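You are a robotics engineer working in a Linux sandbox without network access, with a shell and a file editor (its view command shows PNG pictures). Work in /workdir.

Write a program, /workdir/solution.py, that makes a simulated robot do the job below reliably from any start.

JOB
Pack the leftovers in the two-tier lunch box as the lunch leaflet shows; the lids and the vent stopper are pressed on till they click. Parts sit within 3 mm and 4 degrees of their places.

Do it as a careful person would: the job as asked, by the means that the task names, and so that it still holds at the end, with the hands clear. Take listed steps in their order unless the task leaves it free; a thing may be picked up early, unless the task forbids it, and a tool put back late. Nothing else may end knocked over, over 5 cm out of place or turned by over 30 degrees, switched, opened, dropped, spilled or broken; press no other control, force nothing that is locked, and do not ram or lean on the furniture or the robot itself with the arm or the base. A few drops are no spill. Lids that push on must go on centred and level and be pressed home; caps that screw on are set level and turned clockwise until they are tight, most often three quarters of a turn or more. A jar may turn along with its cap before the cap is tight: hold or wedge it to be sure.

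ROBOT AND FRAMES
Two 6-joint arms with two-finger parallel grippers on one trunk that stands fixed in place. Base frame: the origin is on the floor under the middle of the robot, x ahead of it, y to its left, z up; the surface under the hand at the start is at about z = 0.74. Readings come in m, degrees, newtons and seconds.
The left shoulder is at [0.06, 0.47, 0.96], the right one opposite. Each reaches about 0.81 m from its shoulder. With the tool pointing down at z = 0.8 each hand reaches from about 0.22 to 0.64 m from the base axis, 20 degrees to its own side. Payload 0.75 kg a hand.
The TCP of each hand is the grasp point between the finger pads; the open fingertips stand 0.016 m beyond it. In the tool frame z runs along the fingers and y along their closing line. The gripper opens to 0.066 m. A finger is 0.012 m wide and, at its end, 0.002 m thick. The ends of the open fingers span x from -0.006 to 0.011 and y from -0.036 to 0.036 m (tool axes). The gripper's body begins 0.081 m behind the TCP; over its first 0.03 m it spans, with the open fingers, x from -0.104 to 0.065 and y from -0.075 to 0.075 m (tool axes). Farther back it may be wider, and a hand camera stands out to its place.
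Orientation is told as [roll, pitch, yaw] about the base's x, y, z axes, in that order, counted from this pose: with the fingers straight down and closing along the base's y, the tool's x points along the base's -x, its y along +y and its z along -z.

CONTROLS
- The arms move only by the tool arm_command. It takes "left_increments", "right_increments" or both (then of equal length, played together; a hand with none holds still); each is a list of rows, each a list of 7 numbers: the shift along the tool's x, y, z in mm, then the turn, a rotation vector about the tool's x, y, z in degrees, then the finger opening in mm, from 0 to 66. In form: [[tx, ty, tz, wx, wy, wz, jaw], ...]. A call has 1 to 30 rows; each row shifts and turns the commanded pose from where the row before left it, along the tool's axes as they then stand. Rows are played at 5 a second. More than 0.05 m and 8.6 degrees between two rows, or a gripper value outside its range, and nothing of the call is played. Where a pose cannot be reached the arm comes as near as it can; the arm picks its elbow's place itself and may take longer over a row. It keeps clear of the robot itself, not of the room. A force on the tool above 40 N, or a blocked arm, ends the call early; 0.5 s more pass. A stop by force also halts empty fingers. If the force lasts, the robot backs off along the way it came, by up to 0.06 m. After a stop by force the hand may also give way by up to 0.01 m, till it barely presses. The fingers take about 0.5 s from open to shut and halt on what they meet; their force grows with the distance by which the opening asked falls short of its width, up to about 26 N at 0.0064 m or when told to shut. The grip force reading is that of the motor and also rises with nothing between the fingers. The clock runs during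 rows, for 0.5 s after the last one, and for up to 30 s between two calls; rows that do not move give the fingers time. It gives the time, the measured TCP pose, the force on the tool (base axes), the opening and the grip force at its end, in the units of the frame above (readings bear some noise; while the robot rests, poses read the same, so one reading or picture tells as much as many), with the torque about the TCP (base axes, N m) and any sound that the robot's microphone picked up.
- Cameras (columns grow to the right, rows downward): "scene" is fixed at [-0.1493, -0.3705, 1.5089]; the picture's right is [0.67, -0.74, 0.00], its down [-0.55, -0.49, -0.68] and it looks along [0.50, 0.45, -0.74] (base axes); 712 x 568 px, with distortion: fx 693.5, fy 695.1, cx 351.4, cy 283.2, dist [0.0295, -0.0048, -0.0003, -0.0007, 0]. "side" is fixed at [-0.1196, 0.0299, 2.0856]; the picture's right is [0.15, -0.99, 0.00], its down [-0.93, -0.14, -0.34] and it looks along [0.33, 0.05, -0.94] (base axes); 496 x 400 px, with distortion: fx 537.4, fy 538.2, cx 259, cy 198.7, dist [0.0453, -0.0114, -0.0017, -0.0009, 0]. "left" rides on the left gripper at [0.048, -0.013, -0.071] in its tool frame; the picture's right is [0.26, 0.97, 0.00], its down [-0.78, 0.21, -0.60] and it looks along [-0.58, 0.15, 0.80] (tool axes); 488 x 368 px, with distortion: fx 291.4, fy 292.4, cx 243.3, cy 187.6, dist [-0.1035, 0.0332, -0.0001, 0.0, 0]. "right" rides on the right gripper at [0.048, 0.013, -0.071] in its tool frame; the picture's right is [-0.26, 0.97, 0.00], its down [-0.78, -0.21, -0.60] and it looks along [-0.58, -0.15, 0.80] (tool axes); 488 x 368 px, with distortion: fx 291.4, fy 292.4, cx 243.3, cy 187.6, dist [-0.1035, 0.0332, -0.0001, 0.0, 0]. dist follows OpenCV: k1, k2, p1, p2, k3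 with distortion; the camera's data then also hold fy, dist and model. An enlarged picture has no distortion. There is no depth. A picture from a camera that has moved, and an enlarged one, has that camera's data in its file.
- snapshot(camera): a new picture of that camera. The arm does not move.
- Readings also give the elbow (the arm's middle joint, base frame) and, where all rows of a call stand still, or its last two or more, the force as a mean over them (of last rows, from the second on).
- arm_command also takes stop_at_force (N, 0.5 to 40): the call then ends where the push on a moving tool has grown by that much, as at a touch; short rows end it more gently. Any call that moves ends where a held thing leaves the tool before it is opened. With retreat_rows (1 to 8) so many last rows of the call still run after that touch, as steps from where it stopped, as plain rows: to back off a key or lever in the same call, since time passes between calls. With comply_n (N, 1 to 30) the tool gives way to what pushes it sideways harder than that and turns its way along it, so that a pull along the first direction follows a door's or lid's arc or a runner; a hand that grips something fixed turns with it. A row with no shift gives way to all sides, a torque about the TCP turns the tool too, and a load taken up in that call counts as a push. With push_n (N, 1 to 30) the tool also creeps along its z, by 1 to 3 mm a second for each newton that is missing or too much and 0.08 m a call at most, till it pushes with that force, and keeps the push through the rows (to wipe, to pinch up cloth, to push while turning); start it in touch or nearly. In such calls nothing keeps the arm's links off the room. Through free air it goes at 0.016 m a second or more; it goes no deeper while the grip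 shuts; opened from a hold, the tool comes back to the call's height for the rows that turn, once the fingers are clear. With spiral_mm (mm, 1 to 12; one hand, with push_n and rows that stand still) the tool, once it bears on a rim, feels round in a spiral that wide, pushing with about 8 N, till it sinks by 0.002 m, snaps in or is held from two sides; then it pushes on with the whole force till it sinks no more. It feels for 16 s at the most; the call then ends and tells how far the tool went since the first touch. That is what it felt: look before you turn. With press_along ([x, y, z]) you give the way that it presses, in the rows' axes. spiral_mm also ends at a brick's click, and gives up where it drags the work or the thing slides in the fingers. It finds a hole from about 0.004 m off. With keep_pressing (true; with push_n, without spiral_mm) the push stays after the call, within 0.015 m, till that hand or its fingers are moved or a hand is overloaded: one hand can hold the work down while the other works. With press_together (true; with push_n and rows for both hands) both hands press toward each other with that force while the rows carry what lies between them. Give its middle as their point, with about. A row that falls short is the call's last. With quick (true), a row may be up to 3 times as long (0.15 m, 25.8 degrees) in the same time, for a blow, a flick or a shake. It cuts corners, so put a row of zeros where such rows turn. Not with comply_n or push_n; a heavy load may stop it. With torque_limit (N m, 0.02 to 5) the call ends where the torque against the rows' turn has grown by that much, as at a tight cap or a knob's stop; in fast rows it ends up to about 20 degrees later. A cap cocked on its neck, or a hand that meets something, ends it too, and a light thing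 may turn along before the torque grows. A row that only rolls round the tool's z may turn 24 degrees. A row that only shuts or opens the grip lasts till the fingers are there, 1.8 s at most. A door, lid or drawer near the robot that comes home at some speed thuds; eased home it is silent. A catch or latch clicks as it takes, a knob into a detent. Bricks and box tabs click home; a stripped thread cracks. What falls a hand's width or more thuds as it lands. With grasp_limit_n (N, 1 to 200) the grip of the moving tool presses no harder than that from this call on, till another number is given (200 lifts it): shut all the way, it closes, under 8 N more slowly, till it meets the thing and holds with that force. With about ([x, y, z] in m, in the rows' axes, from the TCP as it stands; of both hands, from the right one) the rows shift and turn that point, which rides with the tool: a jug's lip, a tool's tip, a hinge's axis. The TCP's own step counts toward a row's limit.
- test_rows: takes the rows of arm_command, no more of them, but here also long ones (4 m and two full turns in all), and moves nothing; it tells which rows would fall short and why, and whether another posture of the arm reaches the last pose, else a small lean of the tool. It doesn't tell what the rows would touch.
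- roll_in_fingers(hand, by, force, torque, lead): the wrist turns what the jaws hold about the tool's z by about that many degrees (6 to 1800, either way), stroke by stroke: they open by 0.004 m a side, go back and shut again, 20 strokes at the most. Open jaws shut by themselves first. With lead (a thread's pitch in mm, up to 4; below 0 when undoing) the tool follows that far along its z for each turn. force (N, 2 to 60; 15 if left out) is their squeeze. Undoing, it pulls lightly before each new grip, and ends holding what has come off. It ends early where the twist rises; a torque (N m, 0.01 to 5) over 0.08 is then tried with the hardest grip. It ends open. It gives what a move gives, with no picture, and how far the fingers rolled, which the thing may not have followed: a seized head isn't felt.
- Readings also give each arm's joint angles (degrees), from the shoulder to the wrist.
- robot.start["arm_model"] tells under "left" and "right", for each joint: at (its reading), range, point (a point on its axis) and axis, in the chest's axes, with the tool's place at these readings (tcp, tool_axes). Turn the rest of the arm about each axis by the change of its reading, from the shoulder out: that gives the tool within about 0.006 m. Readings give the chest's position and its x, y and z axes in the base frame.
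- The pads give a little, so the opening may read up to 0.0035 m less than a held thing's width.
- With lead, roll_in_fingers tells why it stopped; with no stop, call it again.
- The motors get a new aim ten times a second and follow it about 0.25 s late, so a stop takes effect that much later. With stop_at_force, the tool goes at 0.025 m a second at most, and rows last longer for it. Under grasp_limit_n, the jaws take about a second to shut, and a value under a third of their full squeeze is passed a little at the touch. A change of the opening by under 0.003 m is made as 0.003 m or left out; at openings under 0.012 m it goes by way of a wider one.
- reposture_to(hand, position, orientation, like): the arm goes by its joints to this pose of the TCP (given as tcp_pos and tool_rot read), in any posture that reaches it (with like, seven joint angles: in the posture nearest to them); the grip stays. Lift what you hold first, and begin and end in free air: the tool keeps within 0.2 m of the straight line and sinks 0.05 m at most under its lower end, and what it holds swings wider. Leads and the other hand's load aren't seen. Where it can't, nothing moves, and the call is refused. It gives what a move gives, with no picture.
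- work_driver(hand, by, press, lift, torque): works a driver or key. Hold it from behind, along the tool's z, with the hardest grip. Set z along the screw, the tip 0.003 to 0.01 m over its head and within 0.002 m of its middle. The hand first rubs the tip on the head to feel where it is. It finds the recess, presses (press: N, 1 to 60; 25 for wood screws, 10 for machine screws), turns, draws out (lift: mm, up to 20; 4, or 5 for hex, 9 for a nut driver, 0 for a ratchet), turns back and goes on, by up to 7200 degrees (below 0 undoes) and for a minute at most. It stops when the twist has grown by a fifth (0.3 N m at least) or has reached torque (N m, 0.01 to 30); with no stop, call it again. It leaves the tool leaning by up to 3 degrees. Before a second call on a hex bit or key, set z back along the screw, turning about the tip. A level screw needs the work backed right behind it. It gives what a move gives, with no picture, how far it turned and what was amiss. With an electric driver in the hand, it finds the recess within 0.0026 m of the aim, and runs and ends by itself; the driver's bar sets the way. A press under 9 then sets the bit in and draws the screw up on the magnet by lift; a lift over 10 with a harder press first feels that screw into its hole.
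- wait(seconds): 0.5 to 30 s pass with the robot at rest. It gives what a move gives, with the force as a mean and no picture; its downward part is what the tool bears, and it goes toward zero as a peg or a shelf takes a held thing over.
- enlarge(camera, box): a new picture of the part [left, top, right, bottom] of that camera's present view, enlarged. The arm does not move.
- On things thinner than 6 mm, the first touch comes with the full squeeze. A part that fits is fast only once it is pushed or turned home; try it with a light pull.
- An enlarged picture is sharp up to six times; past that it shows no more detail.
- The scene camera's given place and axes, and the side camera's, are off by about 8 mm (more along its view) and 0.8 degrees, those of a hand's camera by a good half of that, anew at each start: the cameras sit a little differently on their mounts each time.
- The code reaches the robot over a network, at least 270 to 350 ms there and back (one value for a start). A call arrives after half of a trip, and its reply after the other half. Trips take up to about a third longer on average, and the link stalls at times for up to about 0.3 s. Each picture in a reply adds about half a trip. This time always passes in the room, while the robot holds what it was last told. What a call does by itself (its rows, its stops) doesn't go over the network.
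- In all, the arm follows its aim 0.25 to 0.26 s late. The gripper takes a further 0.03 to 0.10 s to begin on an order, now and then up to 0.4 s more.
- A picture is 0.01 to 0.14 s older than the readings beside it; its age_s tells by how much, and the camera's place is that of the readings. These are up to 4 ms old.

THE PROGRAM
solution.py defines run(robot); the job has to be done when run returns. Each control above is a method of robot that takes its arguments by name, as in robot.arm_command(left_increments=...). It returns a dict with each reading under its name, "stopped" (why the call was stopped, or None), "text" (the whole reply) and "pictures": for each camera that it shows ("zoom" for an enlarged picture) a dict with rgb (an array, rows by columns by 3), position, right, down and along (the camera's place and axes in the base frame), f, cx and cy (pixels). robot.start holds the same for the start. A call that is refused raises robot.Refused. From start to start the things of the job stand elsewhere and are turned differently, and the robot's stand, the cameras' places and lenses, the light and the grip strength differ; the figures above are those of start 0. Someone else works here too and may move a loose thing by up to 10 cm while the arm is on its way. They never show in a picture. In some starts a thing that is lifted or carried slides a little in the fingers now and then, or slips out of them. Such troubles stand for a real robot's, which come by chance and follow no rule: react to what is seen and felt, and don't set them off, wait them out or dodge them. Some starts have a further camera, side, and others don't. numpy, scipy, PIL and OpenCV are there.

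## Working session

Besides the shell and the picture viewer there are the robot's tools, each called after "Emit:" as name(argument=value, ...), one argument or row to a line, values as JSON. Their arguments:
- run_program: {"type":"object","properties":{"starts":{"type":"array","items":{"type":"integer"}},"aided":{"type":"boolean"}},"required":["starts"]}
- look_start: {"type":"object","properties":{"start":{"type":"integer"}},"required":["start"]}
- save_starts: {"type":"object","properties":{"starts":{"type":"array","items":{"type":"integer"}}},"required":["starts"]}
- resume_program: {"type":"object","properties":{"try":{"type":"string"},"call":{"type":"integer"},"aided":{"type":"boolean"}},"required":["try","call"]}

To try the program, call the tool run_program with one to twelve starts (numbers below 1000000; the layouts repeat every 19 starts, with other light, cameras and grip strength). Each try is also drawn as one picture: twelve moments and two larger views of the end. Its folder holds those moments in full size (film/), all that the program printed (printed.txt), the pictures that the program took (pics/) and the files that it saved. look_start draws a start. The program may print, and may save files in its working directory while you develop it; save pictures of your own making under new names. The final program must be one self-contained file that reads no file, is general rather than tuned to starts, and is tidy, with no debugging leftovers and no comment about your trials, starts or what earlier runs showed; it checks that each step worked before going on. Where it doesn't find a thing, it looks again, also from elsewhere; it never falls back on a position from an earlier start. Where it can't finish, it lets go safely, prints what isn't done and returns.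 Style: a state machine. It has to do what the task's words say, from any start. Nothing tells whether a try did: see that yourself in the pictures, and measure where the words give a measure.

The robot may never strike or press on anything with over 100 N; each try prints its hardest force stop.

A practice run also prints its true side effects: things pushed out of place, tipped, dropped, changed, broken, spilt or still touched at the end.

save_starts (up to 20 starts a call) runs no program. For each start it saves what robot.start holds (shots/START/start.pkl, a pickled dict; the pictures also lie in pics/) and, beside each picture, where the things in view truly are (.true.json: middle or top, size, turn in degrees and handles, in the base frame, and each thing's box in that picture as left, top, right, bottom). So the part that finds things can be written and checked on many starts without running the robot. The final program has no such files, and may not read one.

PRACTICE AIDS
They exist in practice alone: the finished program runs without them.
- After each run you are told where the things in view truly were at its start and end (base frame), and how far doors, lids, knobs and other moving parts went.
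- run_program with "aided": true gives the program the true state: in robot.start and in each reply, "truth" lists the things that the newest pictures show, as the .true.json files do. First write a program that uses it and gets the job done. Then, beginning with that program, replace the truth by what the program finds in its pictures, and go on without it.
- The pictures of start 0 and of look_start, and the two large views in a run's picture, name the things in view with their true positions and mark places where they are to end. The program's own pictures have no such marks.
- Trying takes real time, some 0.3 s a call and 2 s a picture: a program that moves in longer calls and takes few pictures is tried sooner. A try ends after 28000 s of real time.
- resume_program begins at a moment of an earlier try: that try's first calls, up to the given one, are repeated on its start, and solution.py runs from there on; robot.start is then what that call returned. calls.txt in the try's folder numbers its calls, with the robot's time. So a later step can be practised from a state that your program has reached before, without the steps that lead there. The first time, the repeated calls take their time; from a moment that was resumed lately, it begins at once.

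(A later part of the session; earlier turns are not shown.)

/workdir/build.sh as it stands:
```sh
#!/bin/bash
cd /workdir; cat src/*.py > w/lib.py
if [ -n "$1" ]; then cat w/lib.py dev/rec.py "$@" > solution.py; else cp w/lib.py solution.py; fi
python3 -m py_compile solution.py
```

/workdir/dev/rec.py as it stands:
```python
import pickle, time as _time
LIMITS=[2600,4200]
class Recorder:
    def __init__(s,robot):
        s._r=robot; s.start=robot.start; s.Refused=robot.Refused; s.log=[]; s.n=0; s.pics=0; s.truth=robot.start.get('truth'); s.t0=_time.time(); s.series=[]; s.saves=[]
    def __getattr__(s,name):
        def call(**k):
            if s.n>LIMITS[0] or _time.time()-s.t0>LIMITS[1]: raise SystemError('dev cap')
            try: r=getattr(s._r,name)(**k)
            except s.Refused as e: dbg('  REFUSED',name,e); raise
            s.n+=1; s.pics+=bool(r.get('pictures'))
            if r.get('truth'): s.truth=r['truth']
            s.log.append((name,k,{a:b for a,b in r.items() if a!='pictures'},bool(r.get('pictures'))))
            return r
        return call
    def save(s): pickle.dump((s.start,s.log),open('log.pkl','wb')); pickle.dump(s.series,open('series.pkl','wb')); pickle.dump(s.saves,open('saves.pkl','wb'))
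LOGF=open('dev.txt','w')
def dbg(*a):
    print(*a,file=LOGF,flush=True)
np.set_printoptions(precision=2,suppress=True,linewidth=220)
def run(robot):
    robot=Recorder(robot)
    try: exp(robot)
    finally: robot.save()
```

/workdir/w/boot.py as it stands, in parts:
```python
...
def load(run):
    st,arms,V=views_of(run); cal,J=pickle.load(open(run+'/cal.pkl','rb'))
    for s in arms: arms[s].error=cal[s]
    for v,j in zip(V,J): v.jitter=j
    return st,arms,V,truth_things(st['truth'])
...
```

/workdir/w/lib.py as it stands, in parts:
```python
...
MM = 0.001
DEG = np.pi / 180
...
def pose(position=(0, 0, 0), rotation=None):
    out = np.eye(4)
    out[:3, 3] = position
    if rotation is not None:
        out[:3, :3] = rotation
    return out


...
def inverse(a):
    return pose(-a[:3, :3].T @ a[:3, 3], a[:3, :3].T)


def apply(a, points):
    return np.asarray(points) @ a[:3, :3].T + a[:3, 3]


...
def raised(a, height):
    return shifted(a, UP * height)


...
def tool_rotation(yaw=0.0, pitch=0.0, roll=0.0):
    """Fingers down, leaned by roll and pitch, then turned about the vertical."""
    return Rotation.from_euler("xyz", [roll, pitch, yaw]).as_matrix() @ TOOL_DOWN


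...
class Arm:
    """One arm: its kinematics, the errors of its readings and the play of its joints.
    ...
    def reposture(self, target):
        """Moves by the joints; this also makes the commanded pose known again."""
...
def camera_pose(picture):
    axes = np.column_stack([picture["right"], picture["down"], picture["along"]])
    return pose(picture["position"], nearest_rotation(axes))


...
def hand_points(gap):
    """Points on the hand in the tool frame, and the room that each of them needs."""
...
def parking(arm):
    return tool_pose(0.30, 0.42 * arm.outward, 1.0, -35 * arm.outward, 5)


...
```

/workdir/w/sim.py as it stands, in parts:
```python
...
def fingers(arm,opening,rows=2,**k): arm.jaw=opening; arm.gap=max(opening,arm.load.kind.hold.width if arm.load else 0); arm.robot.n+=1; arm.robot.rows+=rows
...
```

```bash
cd /workdir && head -c 22000 runs/019_start10/dev.txt | cut -c1-200
```

```text
> survey divider call 0 t=0
  missing []
> claim_box divider call 36 t=150
> plan divider call 36 t=150
  leg left last cost 0.0 pick [ 0.   -0.   -1.18] place [372.73 124.66 780.05] [ 0.   -0.   -1.07] open 16 cpu 0.1
> preview divider call 37 t=163
  look 39 cal (0.2 0.3 0.9|0.0 -0.1 -0.0) box (0.2 0.3 -0.0|-0.0 -0.0 -0.1) low:108/108 +2
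  look 41 cal (0.3 0.5 0.2|-0.0 -0.0 0.0) box (0.4 -0.2 -0.0|-0.0 -0.0 -0.0) low:89/89 +1
> approach divider call 41 t=169
  look 43 cal (-0.9 0.0 0.1|-0.0 0.2 0.1) box (0.0 0.0 0.0|0.0 0.0 0.0) div:93/102 +3
  look 45 cal (-1.3 -0.3 -1.9|-0.0 0.1 0.2) box (0.0 0.0 0.0|0.0 0.0 0.0) div:123/144 +1
> grasp divider call 45 t=175
  settle 48 (-0.2 -0.1 -0.3|-0.0 0.1 0.2) F [ 0.9 -0.4 -0.8]
  settle 49 (0.1 -0.4 -0.7|0.1 -0.0 -0.0) F [ 2.6  0.6 -0.9]
  gap 1.8 (0.0 0.0 -0.6|0.0 0.0 0.0)
> carry divider call 51 t=183
  load q0.89 seen0.55 (-1.0 0.2 0.3|0.4 0.4 -0.2) gap 1.8
  look 53 cal (0.2 0.4 0.5|-0.1 -0.0 -0.0) box (-0.1 0.3 -0.0|-0.0 -0.0 -0.0) low:90/90 +2
  load q0.86 seen0.56 (-1.0 0.2 0.5|0.5 0.5 -0.2) gap 1.8
  look 55 cal (0.2 0.5 0.2|-0.0 0.0 0.0) box (0.0 -0.2 -0.0|-0.0 -0.0 0.0) low:45/45 +1
> set_down divider call 55 t=191
  settle 59 (-0.1 0.5 -0.5|0.1 -0.0 -0.1) F [ 0.7 -1.1 -0.4]
  settle 67 (-0.2 1.1 -0.6|0.2 -0.0 -0.0) F [-3.   4.5 -0.3]
  lower 68 entry 57 (0.7 0.1 0.3|-0.0 -0.1 -0.0) F [ 1.9 -1.3 -0.9]
> release divider call 68 t=216
> check divider call 71 t=220
  look 73 cal (-0.0 -0.3 -0.1|0.0 -0.0 -0.0) box (-0.8 0.3 -0.0|0.0 0.0 0.2) low:132/132 ric:8/24 div:19/85 +13
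  look 74 cal (-0.1 -0.3 -0.0|0.0 -0.0 -0.0) box (-0.8 0.3 -0.0|0.0 0.0 0.2) low:159/159 div:62/151 +0
  others
> tick_off divider call 74 t=225
  RESULT divider [1.2 0.9 4. ] yaw 0.1 TRUE [0. 0. 4.] yaw 0 tilt 0 corr 0 setb 0
> plan chicken piece call 74 t=225
  leg left relay cost 5.6 pick [  0.   -10.   -94.62] place [340.51 505.39 765.04] [  0.   -10.    -0.94] open 54 cpu 6.4
> approach chicken piece call 94 t=241
  look 96 cal (0.0 -0.2 -0.4|-0.1 0.1 0.0) box (0.0 0.0 0.0|0.0 0.0 0.0) chi:60/61 +9
  look 98 cal (0.2 0.0 -1.0|-0.1 0.1 0.0) box (0.0 0.0 0.0|0.0 0.0 0.0) chi:3/98 ric:10/31 +4
  MISSES chicken piece 0.03 1.00 [265.61 -59.21 755.06] [[0.259, -0.084, 0.755], [0.273, -0.161, 0.755]]
  SETBACK 1 approach chicken piece -> search call 98
> search chicken piece call 98 t=247
  look 143 cal (0.1 0.1 -0.1|0.1 -0.0 -0.0) box (-1.7 0.3 -0.0|-0.0 0.0 -0.2) low:42/42 +13
  look 145 cal (-0.3 0.1 -0.0|0.0 -0.0 0.0) box (-0.6 0.7 -0.0|0.0 0.0 -0.1) low:26/27 +4
  look 148 cal (-0.3 0.1 -0.1|0.0 -0.0 0.0) box (-0.7 0.6 -0.0|0.0 0.0 -0.1)  +10
> plan chicken piece call 148 t=282
  leg right relay cost 9.5 pick [14.    0.   86.17] place [271.28  68.35 763.11] [14.  0. -1.] open 54 cpu 10.6
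> approach chicken piece call 189 t=312
  look 191 cal (-0.2 -0.3 1.0|0.1 0.2 -0.1) box (-0.1 0.3 -0.0|-0.0 -0.0 -0.3) low:35/42 chi:62/62 +5
  look 193 cal (0.1 -0.3 0.0|0.2 0.2 -0.1) box (-0.4 -0.2 -0.0|-0.0 -0.0 -0.3) chi:107/113 +1
> grasp chicken piece call 193 t=322
  settle 196 (0.1 -0.6 -0.5|-0.2 -0.0 -0.1) F [-0.3 -1.7 -1.9]
  settle 199 (0.3 0.6 0.5|-0.1 -0.1 0.1) F [2.9 4.  0.1]
  gap 38.2 (0.5 0.0 0.7|0.0 0.0 0.0)
> carry chicken piece call 201 t=337
  load q0.64 seen0.80 (1.1 0.2 0.4|-0.0 -0.0 -0.2) gap 38.2
  look 203 cal (0.2 0.1 0.1|0.0 0.0 -0.1) box (-0.2 0.2 -0.0|0.0 0.0 0.2) low:40/46 div:1/11 +2
  load q0.21 seen0.80 (-0.1 0.2 0.5|-0.0 -0.0 -1.5) gap 38.2
  look 205 cal (1.0 -0.1 -0.0|0.1 0.1 -0.3) box (-0.7 0.4 -0.0|0.0 -0.0 0.3)  +1
> set_down chicken piece call 205 t=348
  settle 211 (-0.1 0.8 0.4|0.1 -0.0 -0.1) F [ 1.9  3.8 -1.1]
  settle 212 (0.2 -0.3 0.1|-0.2 -0.1 -0.0) F [ 1.7  2.  -0.8]
  lower 213 entry 1 (-0.5 -0.6 -0.2|-0.3 -0.0 0.1) F [ 0.3  0.8 -1.1]
> release chicken piece call 213 t=366
> plan chicken piece call 216 t=370
  leg left last cost 3.8 pick [-17.  20.  -1.] place [421.63 186.35 768.05] [-17.    20.    88.99] open 54 cpu 3.6
> preview chicken piece call 225 t=377
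  look 228 cal (-0.7 0.0 0.1|0.1 0.0 -0.2) box (0.2 -1.3 -0.0|0.0 0.0 -0.3) low:120/120 div:43/88 chi:0/17 +3
  look 230 cal (-0.7 0.4 0.2|0.0 -0.0 -0.1) box (0.6 -1.4 -0.0|0.0 0.0 -0.3) low:69/69 +1
> approach chicken piece call 230 t=391
  look 232 cal (-0.1 0.5 -0.7|0.1 0.0 0.0) box (0.7 1.5 -0.0|0.0 0.0 0.1) low:93/93 chi:51/62 +3
  look 234 cal (-0.2 0.9 -1.0|0.1 0.1 0.2) box (0.0 1.4 -0.0|-0.0 0.0 0.3) low:13/13 div:7/17 chi:56/104 +0
> grasp chicken piece call 234 t=399
  settle 236 (0.1 -0.1 0.2|0.1 -0.0 -0.1) F [-0.5  0.5 -1.2]
  settle 239 (-0.4 -0.4 1.1|-0.1 0.0 -0.1) F [1.5 0.5 1.1]
  gap 38.4 (-0.8 0.0 0.7|0.0 0.0 0.0)
> carry chicken piece call 241 t=409
  load q0.94 seen0.79 (0.3 0.8 0.3|0.0 0.0 -1.5) gap 38.4
  look 243 cal (-0.6 0.1 0.3|-0.0 -0.1 -0.1) box (0.0 0.1 -0.0|0.0 0.0 0.0) low:73/73 div:38/90 +3
  load q0.83 seen0.80 (0.3 1.0 1.1|0.0 0.0 -2.0) gap 38.3
  look 245 cal (-0.5 0.4 0.4|-0.0 -0.1 -0.1) box (0.4 -0.2 -0.0|0.0 0.0 0.0) low:36/38 +1
> set_down chicken piece call 245 t=422
  settle 247 (0.1 0.0 -0.4|-0.0 -0.0 -0.1) F [ 2.3 -0.3 -1.2]
  JAM 251 entry 45 (1.6 -2.0 6.9|-0.3 -0.5 -0.1) F [-1.1 -0.3  2.5]
> carry chicken piece call 252 t=440
  load q0.96 seen0.79 (0.2 1.1 0.8|0.0 0.0 -2.3) gap 38.3
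  look 254 cal (-0.5 -0.1 0.5|-0.1 -0.1 -0.1) box (-0.8 2.0 -0.0|0.0 0.0 -0.2) low:73/73 div:38/90 +3
  load q0.83 seen0.80 (0.1 1.1 1.4|0.0 0.0 -2.2) gap 38.3
  look 256 cal (-0.4 0.1 0.3|-0.0 -0.1 -0.1) box (-0.6 2.1 0.0|0.0 -0.0 -0.2) low:39/40 +1
> set_down chicken piece call 256 t=450
  settle 257 (-0.4 -0.0 0.1|0.2 -0.0 -0.1) F [-2.1  0.8 -1.9]
  settle 264 (-0.4 -0.1 -0.1|-0.0 0.2 0.1) F [ 1.3 -1.1  0.4]
  lower 265 entry 45 (-0.2 -0.6 0.3|-0.0 0.0 -0.1) F [-0.7 -0.5 -1. ]
> release chicken piece call 265 t=473
> check chicken piece call 268 t=478
  look 271 cal (-0.1 -1.0 -1.3|-0.0 -0.0 -0.0) box (-1.0 7.5 -0.0|0.0 -0.0 -0.2) low:123/132 ric:6/24 div:4/85 chi:47/47 +12
  look 272 cal (-0.2 -1.5 -1.6|-0.0 -0.0 -0.1) box (-0.9 7.8 -0.0|0.0 -0.0 -0.2) low:156/156 div:21/151 chi:69/98 +0
  OFF chicken piece [-43.9  31.3   4. ] yaw 1.2 TRUE [-45.6  32.2   4. ] yaw 2 tilt 0
  others
> plan chicken piece call 272 t=487
  leg left last cost 3.0 pick [ 17.     0.   -90.62] place [421.5  181.57 769.01] [ 17.    0.  -91.8] open 46 cpu 0.3
> preview chicken piece call 272 t=487
  look 274 cal (-0.3 -0.9 0.2|0.1 -0.1 -0.1) box (-0.2 1.9 -0.0|-0.0 0.0 -0.2) low:111/113 ric:4/24 chi:43/57 +14
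  look 276 cal (-0.3 -0.7 -0.2|0.1 0.0 -0.1) box (-0.2 1.8 -0.0|-0.0 0.0 -0.2) low:88/92 chi:65/87 +8
> approach chicken piece call 276 t=494
  look 278 cal (-0.3 -0.5 0.0|0.1 -0.0 -0.1) box (0.2 0.4 -0.0|-0.0 0.0 -0.0) low:115/116 ric:6/24 chi:46/59 +14
  look 280 cal (-0.1 0.9 1.0|0.3 0.0 -0.2) box (0.6 0.7 -0.1|0.0 0.0 -0.2) low:114/116 chi:67/90 +5
> grasp chicken piece call 280 t=501
  settle 282 (0.2 -0.0 -0.3|0.0 0.1 -0.1) F [-3.3  2.  -0.9]
  settle 284 (0.2 -0.6 0.3|-0.2 0.0 -0.2) F [-1.3  1.7  0.4]
  gap 38.2 (0.3 0.0 0.2|0.0 0.0 0.0)
> carry chicken piece call 286 t=513
  load q0.75 seen0.81 (-1.1 0.1 -1.6|-0.0 -0.0 -0.2) gap 38.2
  look 288 cal (-0.1 -0.6 0.3|0.1 -0.1 -0.1) box (0.4 0.3 -0.0|-0.0 -0.0 0.0) low:47/49 ric:5/14 +9
  load q0.76 seen0.80 (-1.1 0.2 -1.4|-0.0 -0.0 -0.5) gap 38.2
  look 290 cal (-0.2 -0.7 -0.3|0.1 -0.0 -0.1) box (0.4 0.1 0.0|-0.0 -0.0 -0.0) low:67/72 +3
> set_down chicken piece call 290 t=523
  settle 291 (0.3 0.2 0.5|0.1 0.0 0.0) F [-0.3  1.1 -0.9]
  settle 296 (0.2 0.6 0.0|0.1 -0.0 0.3) F [ 3.2 -2.8 -1.2]
  lower 297 entry 45 (0.1 0.2 1.3|-0.0 -0.0 -0.1) F [-0.2  0.3 -1.4]
> release chicken piece call 297 t=540
> check chicken piece call 300 t=545
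  look 302 cal (0.1 0.2 0.8|0.1 -0.1 -0.1) box (0.0 -0.3 -0.0|0.0 -0.0 0.1) low:149/149 ric:6/24 div:23/84 chi:45/46 +12
  look 303 cal (-0.0 0.4 1.1|0.1 -0.1 -0.1) box (0.1 -0.1 -0.0|0.0 -0.0 0.1) low:181/181 div:7/149 chi:68/95 +0
  OFF chicken piece [-53.5  29.6   4. ] yaw 0.8 TRUE [-54.5  30.1   4. ] yaw 2 tilt 0
  others
> plan chicken piece call 303 t=550
  leg left last cost 2.6 pick [ 17.     0.   -91.08] place [421.74 183.32 769.  ] [ 17.     0.   -91.88] open 54 cpu 0.3
> preview chicken piece call 303 t=550
  look 305 cal (-0.1 0.1 0.7|0.1 -0.1 -0.1) box (0.0 1.3 -0.0|-0.0 0.0 0.0) low:109/111 ric:5/24 chi:40/53 +14
  look 307 cal (-0.1 0.0 0.1|0.1 -0.1 -0.2) box (-0.1 1.1 -0.0|-0.0 0.0 -0.1) low:85/91 chi:83/93 +8
> approach chicken piece call 307 t=557
  look 309 cal (-0.2 0.1 0.2|0.2 -0.1 -0.2) box (0.4 0.2 -0.0|-0.0 0.0 0.1) low:118/121 ric:6/24 chi:42/58 +14
  look 311 cal (-0.1 0.4 -0.0|0.2 -0.0 -0.2) box (0.5 0.1 -0.0|-0.0 0.0 0.1) low:95/100 chi:67/92 +4
> grasp chicken piece call 311 t=564
  settle 313 (0.2 0.9 0.9|-0.1 -0.1 0.3) F [ 0.5 -0.7 -1.4]
  settle 314 (0.2 0.1 0.5|-0.1 -0.2 0.2) F [ 0.3 -0.8 -0.6]
  gap 38.0 (0.2 0.0 0.4|0.0 0.0 0.0)
> carry chicken piece call 316 t=576
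  load q0.80 seen0.81 (-0.8 0.1 -0.6|-0.0 -0.0 -0.2) gap 38.0
  look 318 cal (-0.1 -0.0 0.5|0.1 -0.1 -0.2) box (0.6 -0.2 -0.0|-0.0 -0.0 0.3) low:47/49 ric:3/14 +9
  load q0.78 seen0.82 (-0.6 0.3 -0.3|-0.0 -0.0 -0.5) gap 38.0
  look 320 cal (-0.1 -0.1 0.2|0.1 -0.1 -0.2) box (0.1 -0.4 0.0|-0.0 0.0 -0.1) low:58/63 +3
> set_down chicken piece call 320 t=585
  settle 322 (0.1 -0.3 -0.7|-0.1 -0.0 -0.1) F [-1.2  1.  -1.6]
  settle 327 (0.3 -0.5 0.4|-0.0 -0.1 -0.0) F [ 0.4 -1.5 -0.9]
  lower 328 entry 45 (0.3 0.7 1.4|-0.1 -0.2 -0.1) F [ 0.9 -1.9 -0.9]
> release chicken piece call 328 t=604
> check chicken piece call 331 t=608
  look 333 cal (0.1 0.1 0.6|0.1 -0.1 -0.1) box (0.0 -0.9 -0.0|0.0 -0.0 0.1) low:152/152 ric:8/24 div:24/86 chi:45/46 +12
  look 334 cal (0.1 0.2 0.6|0.1 -0.1 -0.1) box (0.1 -0.9 -0.0|0.0 -0.0 0.1) low:178/178 div:8/149 chi:66/96 +0
  OFF chicken piece [-54.5  30.2   4. ] yaw 0.7 TRUE [-55.5  30.    4. ] yaw 2 tilt 0
  others
> plan chicken piece call 334 t=613
  leg left last cost 3.0 pick [ 17.     0.   -91.17] place [421.88 183.06 768.99] [ 17.     0.   -91.89] open 46 cpu 0.2
> preview chicken piece call 334 t=613
  look 336 cal (-0.1 0.3 1.0|0.2 -0.1 -0.1) box (-0.0 1.0 -0.0|-0.0 0.0 -0.1) low:110/114 ric:4/24 chi:40/54 +14
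  look 338 cal (-0.1 -0.0 0.8|0.2 -0.1 -0.2) box (-0.1 1.1 -0.0|0.0 0.0 -0.1) low:84/91 chi:82/93 +8
> approach chicken piece call 338 t=620
  look 340 cal (0.1 0.2 0.6|0.2 -0.1 -0.2) box (0.3 0.2 -0.0|-0.0 0.0 0.1) low:116/118 ric:7/24 chi:42/58 +14
  look 342 cal (0.2 0.6 0.2|0.1 -0.0 -0.2) box (0.5 0.0 -0.0|0.0 0.0 0.1) low:96/100 chi:69/93 +4
> grasp chicken piece call 342 t=627
  settle 344 (-0.6 0.2 0.4|0.1 0.2 -0.2) F [-1.3  2.5 -0.9]
  settle 345 (-0.5 0.2 0.2|0.1 0.1 -0.3) F [-2.   1.7 -1. ]
  gap 38.3 (-0.4 0.0 0.0|0.0 0.0 0.0)
> carry chicken piece call 347 t=638
  load q0.80 seen0.80 (-1.4 0.1 -1.1|0.0 -0.0 0.0) gap 38.3
  look 349 cal (-0.2 0.0 1.1|0.2 -0.1 -0.1) box (0.3 -0.2 -0.0|0.0 -0.0 0.2) low:48/49 ric:3/13 +9
  load q0.78 seen0.80 (-1.3 0.3 -0.9|0.0 -0.0 -0.1) gap 38.3
  look 351 cal (-0.1 -0.0 0.6|0.2 -0.1 -0.2) box (0.2 -0.5 0.0|0.0 -0.0 0.0) low:60/63 +4
> set_down chicken piece call 351 t=646
  settle 354 (-0.5 -0.2 -0.5|0.0 0.2 -0.3) F [-1.2  0.  -1.7]
  settle 358 (0.0 -0.4 0.1|-0.1 -0.1 -0.2) F [-0.2  0.9 -1.3]
  lower 359 entry 45 (0.7 -0.8 1.9|-0.2 -0.1 -0.3) F [-0.7  1.   1.1]
> release chicken piece call 359 t=665
> check chicken piece call 362 t=669
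  look 364 cal (0.1 0.3 0.7|0.1 -0.1 -0.1) box (0.0 -0.6 -0.0|0.0 -0.0 0.1) low:151/151 ric:6/24 div:29/84 chi:46/46 +12
  look 365 cal (0.2 0.4 0.5|0.1 -0.1 -0.1) box (0.1 -0.7 -0.0|0.0 -0.0 0.1) low:179/179 div:11/150 chi:70/95 +0
  others
> tick_off chicken piece call 365 t=673
  RESULT chicken piece [-53.   30.5   4. ] yaw 0.8 TRUE [-53.6  31.1   4. ] yaw 2 tilt 0 corr 3 setb 1
> plan chicken piece call 365 t=673
  leg right relay cost 5.4 pick [ 0.    0.   92.14] place [275.78 -45.03 764.5 ] [  0.     0.   133.09] open 54 cpu 1.5
> approach chicken piece call 371 t=677
  look 374 cal (-0.4 -0.2 0.7|0.1 0.1 -0.1) box (0.0 0.8 -0.0|-0.0 -0.0 -0.0) chi:63/63 low:32/38 +9
  look 376 cal (-0.1 -0.2 -0.1|0.1 0.0 -0.1) box (-0.1 0.4 -0.0|-0.0 -0.0 -0.1) chi:102/114 +3
> grasp chicken piece call 376 t=687
  settle 378 (0.9 0.2 0.9|0.0 -0.2 -0.2) F [ 1.3  1.1 -0.3]
  settle 380 (0.4 -0.6 -0.0|-0.1 -0.2 -0.1) F [-0.8 -1.1 -0.1]
  gap 39.0 (-0.5 0.0 0.2|0.0 0.0 0.0)
> carry chicken piece call 382 t=694
  load q0.70 seen0.78 (-1.0 0.5 0.5|-0.0 -0.0 0.6) gap 39.0
  look 384 cal (0.3 -0.3 0.5|-0.0 0.0 -0.1) box (-0.0 -0.3 -0.0|0.0 -0.0 0.2)  +2
  load q0.83 seen0.78 (-1.0 0.7 -1.1|-0.0 -0.0 0.8) gap 39.0
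  look 386 cal (0.1 -0.1 -0.5|-0.0 -0.0 -0.0) box (-0.0 -0.8 -0.0|0.0 -0.0 0.3)  +1
> set_down chicken piece call 386 t=703
  settle 387 (-0.4 -0.1 -0.7|-0.2 0.2 -0.1) F [-1.5 -2.6 -2.2]
  settle 391 (0.2 0.4 -0.7|0.1 -0.1 0.2) F [ 1.1  2.2 -1.7]
  lower 392 entry 3 (0.3 0.8 1.3|0.2 -0.1 0.1) F [ 2.7  4.5 -0.8]
> release chicken piece call 392 t=713
> plan chicken piece call 395 t=717
  leg right relay cost 7.7 pick [  0.     0.   -46.91] place [267.3   40.34 760.5 ] [ 0.    0.   -1.65] open 54 cpu 11.1
> approach chicken piece call 467 t=756
  look 470 cal (0.6 -0.2 -0.8|-0.1 -0.1 -0.1) box (0.0 0.0 0.0|0.0 0.0 0.0) chi:66/66 +10
  look 472 cal (0.7 -0.4 -0.8|-0.1 -0.0 -0.1) box (0.0 0.0 0.0|0.0 0.0 0.0) chi:109/113 +9
> grasp chicken piece call 472 t=766
  settle 474 (0.7 -0.1 0.1|0.0 -0.2 0.0) F [-0.1 -0.3 -0.6]
  settle 476 (-0.1 -0.4 0.2|-0.2 -0.0 -0.2) F [-2.1 -2.5 -0.4]
  gap 39.0 (-1.0 0.0 0.5|0.0 0.0 0.0)
> carry chicken piece call 478 t=774
  load q0.75 seen0.80 (0.2 -0.7 -0.0|0.0 -0.0 1.0) gap 39.0
  look 480 cal (-0.0 -0.1 0.2|-0.0 -0.1 0.0) box (-0.7 0.3 -0.0|0.0 0.0 -0.1) low:28/28 ric:8/19 div:0/14 +3
  load q0.23 seen0.80 (0.0 -1.0 0.5|0.0 -0.0 0.5) gap 39.0
  look 482 cal (0.0 -0.0 0.1|-0.0 -0.1 0.0) box (-0.6 0.3 -0.0|0.0 0.0 -0.1)  +0
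> set_down chicken piece call 482 t=783
  settle 484 (0.2 0.5 -0.4|0.2 -0.1 -0.1) F [ 2.7  8.  -1.7]
  settle 486 (0.1 -0.2 -0.6|0.2 0.0 -0.1) F [ 2.6  5.6 -0.3]
  lower 487 entry 1 (0.3 -0.2 2.4|0.1 0.0 -0.1) F [-1.4 -4.7 -1.5]
> release chicken piece call 487 t=794
> plan chicken piece call 490 t=798
  leg right relay cost 11.7 pick [ 7.    0.   -1.65] place [267.26  84.09 760.7 ] [ 7.    0.   -1.72] open 54 cpu 15.5
> approach chicken piece call 748 t=910
  look 750 cal (-0.1 -0.1 0.4|-0.1 -0.0 0.1) box (-0.4 0.4 -0.0|0.0 0.0 -0.2) low:26/26 div:0/28 chi:59/65 +6
  look 752 cal (0.4 -0.2 -0.3|-0.0 -0.1 -0.0) box (-1.2 1.5 -0.0|0.0 0.0 0.1) chi:41/111 +3
  MISSES chicken piece 0.37 1.00 [266.61  40.75 751.11] [[0.426, 0.193, 0.755], [0.269, 0.045, 0.751]]
  SETBACK 1 approach chicken piece -> search call 752
> search chicken piece call 752 t=916
  look 784 cal (0.2 0.7 -0.7|0.2 -0.1 -0.0) box (2.1 -1.5 0.0|0.0 0.0 -0.4) low:32/32 div:0/21 +13
  look 786 cal (-0.1 0.9 -0.3|0.2 -0.0 -0.1) box (2.3 -1.4 0.0|0.0 0.0 -0.5) low:31/31 +4
  look 788 cal (-0.2 0.4 -0.8|0.1 -0.0 -0.0) box (2.1 -1.4 0.0|0.0 0.0 -0.3) low:54/54 +3
> plan chicken piece call 788 t=946
  leg left last cost 1.5 pick [-17.     0.    -1.03] place [368.44 184.67 768.93] [-17.    -0.   -91.89] open 54 cpu 0.4
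> preview chicken piece call 789 t=948
  look 791 cal (-0.6 -0.2 1.4|0.2 0.0 0.1) box (-0.3 1.0 -0.0|0.0 -0.0 0.0) low:125/127 ric:2/24 chi:9/26 +13
  look 793 cal (-1.0 -0.3 0.2|0.2 0.1 0.1) box (-0.3 0.6 -0.0|0.0 -0.0 0.0) low:107/108 ric:3/11 chi:31/66 chi:14/35 +3
> approach chicken piece call 793 t=956
  look 795 cal (0.2 1.0 -0.6|0.2 -0.1 -0.0) box (0.1 -0.8 -0.0|0.0 0.0 -0.2) low:69/69 ric:11/26 div:3/53 chi:46/62 +5
  look 797 cal (0.6 1.3 -1.4|0.1 -0.1 0.0) box (-0.9 -0.8 -0.0|0.0 0.0 -0.1) low:24/24 div:0/20 chi:55/103 +2
> grasp chicken piece call 797 t=963
  settle 800 (-0.7 -0.5 0.0|-0.0 -0.1 0.1) F [ 0.4  0.7 -0.2]
  settle 803 (-0.2 0.2 0.3|0.1 0.1 0.1) F [-0.5  1.   0.1]
  gap 37.9 (0.2 0.0 0.3|0.0 0.0 0.0)
> carry chicken piece call 805 t=975
  load q0.91 seen0.83 (0.1 -0.8 1.3|0.0 -0.0 0.9) gap 37.9
  look 807 cal (-0.8 -0.5 0.9|0.1 0.0 0.1) box (-0.5 0.1 -0.0|0.0 0.0 -0.2) low:55/56 ric:2/24 +13
  load q0.94 seen0.82 (0.2 -1.0 1.1|0.0 -0.0 1.7) gap 37.9
  look 809 cal (-1.0 -0.4 0.1|0.2 0.1 0.1) box (-0.2 -0.3 -0.0|0.0 -0.0 0.0) low:81/82 ric:3/13 +4
> set_down chicken piece call 809 t=984
  settle 811 (-0.0 0.4 0.3|-0.1 -0.0 -0.1) F [ 0.5  0.1 -1. ]
  settle 817 (0.5 0.1 0.6|-0.1 -0.1 -0.2) F [ 1.1 -1.7 -1.5]
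  lower 818 entry 45 (-0.1 -0.3 1.1|-0.1 0.0 -0.0) F [ 0.5 -1.  -0.8]
> release chicken piece call 818 t=1002
> check chicken piece call 821 t=1007
  look 823 cal (-0.1 0.2 0.5|0.0 0.0 0.0) box (-0.2 -0.0 -0.0|0.0 -0.0 0.0) low:152/152 ric:7/24 div:25/83 chi:48/48 +12
  look 824 cal (-0.1 0.3 0.5|0.0 0.0 0.0) box (-0.2 -0.1 -0.0|0.0 -0.0 0.0) low:180/180 div:8/149 chi:85/91 +1
  OFF chicken piece [-53.7 -29.6   4. ] yaw 2.3 TRUE [-54.5 -30.    4. ] yaw 2 tilt 0
  others chi [-53.   30.4   4. ] [-53.6  31.1   4. ] ;
> plan chicken piece call 824 t=1011
  leg left last cost 3.0 pick [-17.     0.   -89.48] place [367.6  184.78 768.88] [-17.    -0.   -91.78] open 46 cpu 0.2
> preview chicken piece call 824 t=1011
  look 826 cal (-0.6 0.5 1.3|0.1 0.1 0.1) box (0.3 1.2 -0.0|0.0 -0.0 -0.1) low:123/125 ric:2/24 chi:53/56 +13
  look 828 cal (-0.9 0.4 0.5|0.2 0.1 0.1) box (0.3 1.0 -0.0|-0.0 -0.0 -0.1) low:112/114 ric:2/12 chi:66/88 +5
> approach chicken piece call 828 t=1017
  look 830 cal (-0.4 0.7 1.7|0.1 0.1 0.1) box (-0.1 0.5 -0.0|0.0 -0.0 -0.0) low:130/132 ric:1/24 chi:57/58 +13
  look 832 cal (-0.8 0.8 0.7|0.2 0.2 0.1) box (-0.1 0.2 -0.0|0.0 -0.0 0.0) low:103/104 ric:1/13 chi:68/93 +4
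> grasp chicken piece call 832 t=1024
  settle 834 (-0.1 0.5 -0.1|-0.2 0.0 0.3) F [-0.2  0.1 -1.6]
  settle 835 (-0.5 -0.1 1.0|0.1 0.1 0.0) F [-1.7  1.4  0.1]
  gap 38.0 (0.1 0.0 0.8|0.0 0.0 0.0)
> carry chicken piece call 837 t=1033
  load q0.92 seen0.81 (-0.6 -0.8 0.8|0.0 -0.0 1.4) gap 38.0
  look 839 cal (-0.6 0.4 1.2|0.1 0.1 0.2) box (-0.8 -0.0 -0.0|0.0 0.0 -0.3) low:52/52 ric:3/24 +13
  load q0.94 seen0.82 (-0.6 -1.0 0.8|-0.0 -0.0 2.4) gap 38.0
  look 841 cal (-0.8 0.4 0.4|0.2 0.1 0.1) box (-0.3 -0.6 -0.0|0.0 -0.0 0.0) low:79/80 ric:2/11 +5
> set_down chicken piece call 841 t=1041
  settle 844 (0.3 -0.2 0.7|0.0 -0.0 0.1) F [ 1.4 -0.5 -0.4]
  settle 849 (-0.0 0.2 -0.1|0.1 -0.0 -0.1) F [ 2.1 -1.1 -0.4]
  lower 850 entry 45 (0.6 -0.2 1.6|-0.1 -0.1 -0.1) F [-0.6  0.1 -0.4]
> release chicken piece call 850 t=1061
> check chicken piece call 853 t=1065
  look 855 cal (-0.2 0.5 1.0|0.1 0.0 0.0) box (-0.2 -0.1 -0.0|0.0 -0.0 0.0) low:149/149 ric:6/24 div:31/84 chi:48/48 +12
  look 856 cal (-0.3 0.7 1.1|0.1 0.1 0.0) box (-0.1 -0.1 -0.0|0.0 -0.0 0.1) low:185/185 div:6/149 chi:85/89 +1
  OFF chicken piece [-53.  -29.7   4. ] yaw 2.1 TRUE [-53.5 -29.9   4. ] yaw 2 tilt 0
  others chi [-53.1  30.5   4.1] [-53.6  31.1   4. ] ;
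> plan chicken piece call 856 t=1069
  leg left last cost 3.0 pick [-17.     0.   -89.67] place [367.47 185.09 768.84] [-17.    -0.   -91.75] open 46 cpu 0.3
> preview chicken piece call 856 t=1069
  look 858 cal (-0.5 0.6 1.3|0.1 0.1 0.1) box (0.3 1.0 -0.0|0.0 -0.0 -0.1) low:124/126 ric:4/24 chi:55/57 +13
  look 860 cal (-0.9 0.5 0.3|0.1 0.2 0.1) box (0.3 0.7 -0.0|-0.0 -0.0 -0.1) low:111/111 ric:1/11 chi:66/88 +5
> approach chicken piece call 860 t=1075
  look 862 cal (-0.7 0.9 1.7|0.2 0.2 0.1) box (-0.2 0.5 -0.0|0.0 -0.0 0.0) low:133/134 ric:6/24 chi:56/58 +13
  look 864 cal (-1.0 0.9 0.7|0.2 0.3 0.2) box (-0.3 0.2 -0.0|-0.0 -0.0 0.1) low:105/106 ric:2/14 chi:67/93 +4
> grasp chicken piece call 864 t=1081
  settle 866 (-0.6 0.4 0.1|-0.0 0.1 0.1) F [-2.3  1.3 -1.1]
  settle 868 (-0.4 0.6 0.1|-0.0 -0.0 0.1) F [-2.1  0.6 -0.4]
  gap 38.0 (-0.7 0.0 0.3|0.0 0.0 0.0)
> carry chicken piece call 870 t=1092
  load q0.91 seen0.82 (-1.5 -0.7 0.1|0.0 -0.0 1.5) gap 38.0
  look 872 cal (-0.7 0.6 1.0|0.1 0.1 0.1) box (-0.7 0.1 -0.0|0.0 0.0 -0.2) low:54/54 ric:3/24 +13
  load q0.93 seen0.80 (-1.5 -0.9 0.2|-0.0 -0.0 2.4) gap 38.0
  look 874 cal (-1.0 0.6 0.3|0.1 0.2 0.1) box (-0.3 -0.3 -0.0|-0.0 0.0 0.0) low:80/83 ric:2/12 +5
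> set_down chicken piece call 874 t=1099
  settle 877 (0.2 -0.1 -0.1|-0.1 -0.1 0.0) F [-0.1  0.  -1.3]
  settle 881 (0.1 -0.5 -0.8|0.2 0.1 0.2) F [ 2.  -1.7 -1.5]
  lower 882 entry 45 (1.2 -1.4 1.8|-0.2 -0.3 0.1) F [ 3.7 -3.5 -0.9]
> release chicken piece call 882 t=1116
> check chicken piece call 885 t=1121
  look 887 cal (-0.2 0.6 1.1|0.0 0.1 0.0) box (-0.2 -0.1 -0.0|0.0 -0.0 0.0) low:150/150 ric:5/24 div:28/86 chi:48/48 +12
  look 888 cal (-0.3 0.7 1.0|0.1 0.1 0.0) box (-0.2 -0.2 -0.0|0.0 -0.0 0.1) low:177/177 div:8/149 chi:83/91 +1
  OFF chicken piece [-51.6 -28.2   4. ] yaw 2.1 TRUE [-52.5 -28.9   4. ] yaw 2 tilt 0
  others chi [-53.1  30.4   4.1] [-53.5  30.1   4. ] ;
> plan chicken piece call 888 t=1125
  leg left last cost 3.2 pick [-17.     0.   -89.66] place [367.31 185.24 768.8 ] [-17.    -0.   -91.71] open 46 cpu 0.2
> preview chicken piece call 888 t=1125
  look 890 cal (-0.4 0.7 1.3|0.1 0.1 0.1) box (0.2 0.9 -0.0|0.0 -0.0 -0.1) low:123/125 ric:2/24 chi:55/56 +13
  look 892 cal (-0.9 0.6 0.4|0.1 0.2 0.1) box (0.2 0.5 -0.0|-0.0 -0.0 -0.1) low:109/111 ric:2/11 chi:64/88 +5
> approach chicken piece call 892 t=1131
  look 894 cal (-0.5 0.8 1.6|0.1 0.2 0.1) box (-0.2 0.5 -0.0|0.0 -0.0 0.0) low:133/134 ric:3/24 chi:53/58 +13
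  look 896 cal (-1.0 0.9 0.6|0.1 0.2 0.2) box (-0.2 0.2 -0.0|-0.0 -0.0 0.1) low:106/107 ric:2/13 chi:70/93 +4
> grasp chicken piece call 896 t=1137
  settle 898 (-0.6 -0.4 1.6|0.0 0.0 0.2) F [-2.8  2.2  0.1]
  settle 899 (-0.1 0.4 -0.4|-0.1 -0.0 0.1) F [-0.5 -0.6  1. ]
  gap 38.0 (-0.6 0.0 -0.2|0.0 0.0 0.0)
> carry chicken piece call 901 t=1146
  load q0.93 seen0.82 (-1.3 -0.7 0.2|0.0 -0.0 1.2) gap 38.0
  look 903 cal (-0.6 0.5 1.0|0.1 0.1 0.2) box (-0.7 0.0 -0.0|0.0 0.0 -0.0) low:60/60 ric:1/24 +13
  load q0.95 seen0.81 (-1.2 -0.9 -0.1|0.0 -0.0 1.9) gap 38.0
  look 905 cal (-0.9 0.5 0.2|0.1 0.2 0.2) box (-0.3 -0.2 -0.0|-0.0 -0.0 0.1) low:84/86 ric:1/12 +5
> set_down chicken piece call 905 t=1155
  settle 908 
```

View /workdir/start0/pics/000_scene.png

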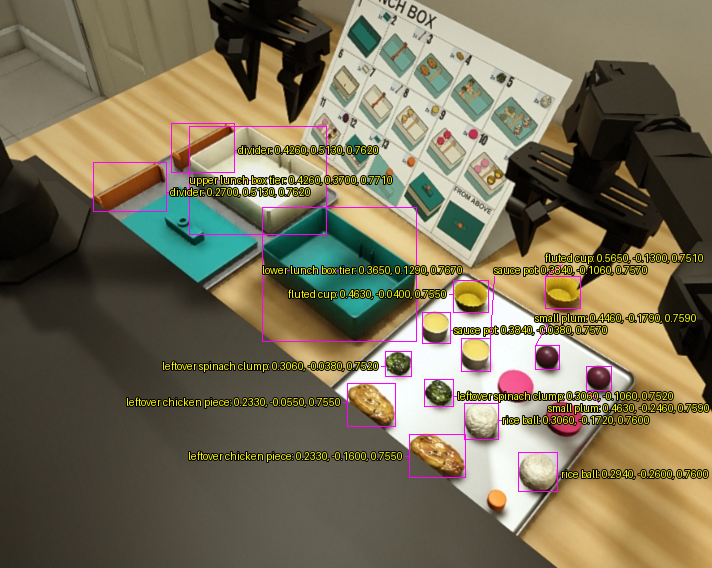

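```bash
cd /workdir && cat > dev/e_hand.py <<'EOF'
def exp(robot):
    R,L=Arm(robot,'right'),Arm(robot,'left')
    R.reposture(raised(parking(R),0.0))
    out=[]
    p=robot.start['pictures']['scene']; C=camera_pose(p)
    for yaw,pitch,roll,gap in ((-48,0,0,45),(-48,0,-35,45),(42,0,0,45),(-48,0,-35,0),(42,35,0,45)):
        T=pose((0.33,0.06,0.95),tool_rotation(yaw*DEG,pitch*DEG,roll*DEG))
        try: L.reposture(T)
        except robot.Refused: continue
        L.fingers(gap*MM,3)
        c=apply(inverse(C),apply(L.tool,(0,0,-0.05))); u=np.array([p['cx'],p['cy']])+p['f']*c[:2]/c[2]
        r=robot.enlarge(camera='scene',box=[int(u[0]-110),int(u[1]-88),int(u[0]+110),int(u[1]+88)])
        out.append((L.tool,L.gap,r['pictures']['zoom']))
    pickle.dump(out,open('hand.pkl','wb'))
EOF
./build.sh dev/e_hand.py
```

```text
(no output)
```

Emit:
run_program(
  starts=[0],
  aided=true,
)

```text
start 0: the program ran to its end; ended at 22 s after 16 calls; force stops 0; side effects: none; picture: runs/020_start0/film.png
truly, at the start (base frame, m): lower lunch box tier middle [0.365, 0.129, 0.767], turned -92.0 degrees; upper lunch box tier middle [0.426, 0.37, 0.771], turned -90.0 degrees; divider middle [0.27, 0.513, 0.762], turned -90.0 degrees; leftover chicken piece middle [0.233, -0.055, 0.755], turned -95.0 degrees; leftover spinach clump middle [0.306, -0.038, 0.752], turned -90.0 degrees; rice ball middle [0.306, -0.172, 0.76], turned -90.0 degrees; sauce pot middle [0.384, -0.038, 0.757], turned -90.0 degrees; fluted cup middle [0.463, -0.04, 0.755], turned -90.0 degrees; small plum middle [0.446, -0.179, 0.759], turned 1.0 degrees; divider middle [0.426, 0.513, 0.762], turned -90.0 degrees; leftover chicken piece middle [0.233, -0.16, 0.755],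 turned -85.0 degrees; leftover spinach clump middle [0.306, -0.106, 0.752], turned -10.0 degrees; rice ball middle [0.294, -0.26, 0.76], turned 44.0 degrees; sauce pot middle [0.384, -0.106, 0.757], turned -90.0 degrees; fluted cup middle [0.565, -0.13, 0.751], turned -6.0 degrees; small plum middle [0.463, -0.246, 0.759], turned -90.0 degrees
truly, at the end (base frame, m): lower lunch box tier middle [0.365, 0.129, 0.767], turned -92.0 degrees; upper lunch box tier middle [0.426, 0.37, 0.771], turned -90.0 degrees; divider middle [0.27, 0.513, 0.762], turned -90.0 degrees; leftover chicken piece middle [0.233, -0.055, 0.755], turned -95.0 degrees; leftover spinach clump middle [0.306, -0.038, 0.752], turned -90.0 degrees; rice ball middle [0.306, -0.172, 0.76], turned -90.0 degrees; sauce pot middle [0.384, -0.038, 0.757], turned -90.0 degrees; fluted cup middle [0.463, -0.04, 0.755], turned -90.0 degrees; small plum middle [0.446, -0.179, 0.759], turned 1.0 degrees; divider middle [0.426, 0.513, 0.762], turned -90.0 degrees; leftover chicken piece middle [0.233, -0.16, 0.755], turned -85.0 degrees; leftover spinach clump middle [0.306, -0.106, 0.752], turned -10.0 degrees; rice ball middle [0.294, -0.26, 0.76], turned 44.0 degrees; sauce pot middle [0.384, -0.106, 0.757], turned -90.0 degrees; fluted cup middle [0.565, -0.13, 0.751], turned -6.0 degrees; small plum middle [0.463, -0.246, 0.759], turned -90.0 degrees
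```

```bash
cd /workdir && cat w/data.py | head -40; cat > w/t30.py <<'EOF'
from data import *
out=pickle.load(open('runs/020_start0/hand.pkl','rb'))
ims=[]
for T,gap,p in out:
    im=(255*(p['rgb'][:,:,::-1]/255.)**.5).astype(np.uint8).copy(); C=camera_pose(p)
    pts=hand_points(gap)[0]
    l=apply(inverse(C)@T,pts); u=np.array([p['cx'],p['cy']])+p['f']*l[:,:2]/l[:,2:]
    im2=im.copy()
    for x in u: cv2.circle(im2,(int(x[0]),int(x[1])),1,(0,0,255),-1)
    ims.append(np.hstack([im,im2])); print(im.shape,p['f'],gap,l[0,2])
cv2.imwrite('w/a.png',np.vstack(ims[:2])); cv2.imwrite('w/b.png',np.vstack(ims[2:]))
EOF
cd w && python3 t30.py 2>&1 | tail; cd ..; cat w/par.sh
```

```text
import sys,pickle,json,glob,os; sys.path.insert(0,'/workdir/w')
from lib import *
from plot import *
np.set_printoptions(precision=2,suppress=True,linewidth=220)
class R:
    def test_rows(s,**k): return {"text":"ok"}
def pictures(run):
    """start, arms, list of (side, picture dict, reply, kwargs, call index)"""
    st,log=pickle.load(open(run+'/log.pkl','rb')); r=R(); r.start=st; arms={s:Arm(r,s) for s in('left','right')}
    files=[f for f in sorted(glob.glob(run+'/pics/*.png'),key=lambda f:int(os.path.basename(f).split('_')[0])) if not os.path.basename(f).startswith('000')]; out=[]; last=st; n=0
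    for i,(name,k,rep,p) in enumerate(log):
        if 'left_tcp_pos' in rep: last=rep
        if p:
            f=files[n]; n+=1; j=json.load(open(f[:-3]+'json')); j['rgb']=cv2.imread(f)[:,:,::-1].copy(); j['file']=f; j['truth']=rep.get('truth'); out.append((k['camera'],j,last,k,i))
    return st,arms,out
KN={'lower lunch box tier':LOWER_TIER,'upper lunch box tier':UPPER_TIER,'divider':DIVIDER,'leftover chicken piece':CHICKEN,'leftover spinach clump':SPINACH,'rice ball':RICE,'sauce pot':POT,'fluted cup':CUP,'small plum':PLUM}
def truth_things(tr):
    return [Thing(KN[t['name']],flat_pose(*t['centre'][:2],t['foot_top_z'][0],t['yaw']*DEG+(np.pi/2 if t['name']=='divider' else 0))) for t in tr if t['name'] in KN and not t['tilt']]
def views_of(run,full=True,mount=True):
    st,arms,P=pictures(run); V=[]
    for s,a in arms.items():
        pp=[p for p in P if p[0]==s and (not full or p[3].get('box')==[0,0,488,368])]
        if pp: a.balance=white_balance([p[1] for p in pp[:8]])
        if pp and mount: a.take(pp[5][2]); a.fs=calibrate_mount(a,[p[1] for p in pp[:6]])
        for _,j,rep,k,i in pp: a.take(rep); v=View(a,j); v.hide_fingers(); v.file=j['file']; v.truth=j['truth']; v.index=i; V.append(v)
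    return st,arms,V
def draw(v,things,scale=1.0,sight=(),hid=True):
    im=(v.rgb[:,:,::-1]**.8*255).astype(np.uint8).copy()
    if hid: im[v.hidden>0]//=2; im[v.hidden>0,0]+=50
    im=cv2.resize(im,None,fx=scale,fy=scale,interpolation=cv2.INTER_CUBIC)
    for t in things:
        for p in outline(v,t.kind,t.pose)[1]:
            if abs(p).max()<2000: cv2.circle(im,tuple(int(round(x)) for x in ((p+.5)*scale-.5)*8),int(8*.9),(0,0,255),-1,cv2.LINE_AA,3)
    for s in sight:
        if s.view is v and len(s.points):
            px=v.project(apply(s.thing.pose,s.points)); e=px+s.normals*(s.offsets-(px*s.normals).sum(1))[:,None]
            for p in e: cv2.circle(im,tuple(int(round(x)) for x in ((p+.5)*scale-.5)*8),int(8*.7),(255,0,0),-1,cv2.LINE_AA,3)
    return im
Traceback (most recent call last):
  File "/workdir/w/t30.py", line 2, in <module>
    out=pickle.load(open('runs/020_start0/hand.pkl','rb'))
                    ~~~~^^^^^^^^^^^^^^^^^^^^^^^^^^^^^^^^^
FileNotFoundError: [Errno 2] No such file or directory: 'runs/020_start0/hand.pkl'
#!/bin/bash
# par.sh script args... : runs script on the args split over two processes
export OMP_NUM_THREADS=1 OPENBLAS_NUM_THREADS=1; s=$1; shift; A=("$@"); n=$(( (${#A[@]}+1)/2 ))
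python3 $s ${A[@]:0:$n} > w/o1 2>&1 & python3 $s ${A[@]:$n} > w/o2 2>&1; wait; cat w/o1 w/o2
```

```bash
cd /workdir && ls runs/020_start0; python3 w/t30.py 2>&1 | tail
```

```text
calls.txt
dev.txt
film
film.png
hand.pkl
log.pkl
pics
printed.txt
saves.pkl
series.pkl
solution.py
(571, 712, 3) 2245.8 0.045 0.8699776183136724
(571, 712, 3) 2246.6 0.045 0.8650805100341339
(571, 712, 3) 2246.6 0.045 0.8611598321717447
(571, 712, 3) 2245.8 0.0 0.843365933495091
(571, 712, 3) 2246.6 0.0452 0.8467661816433704
```

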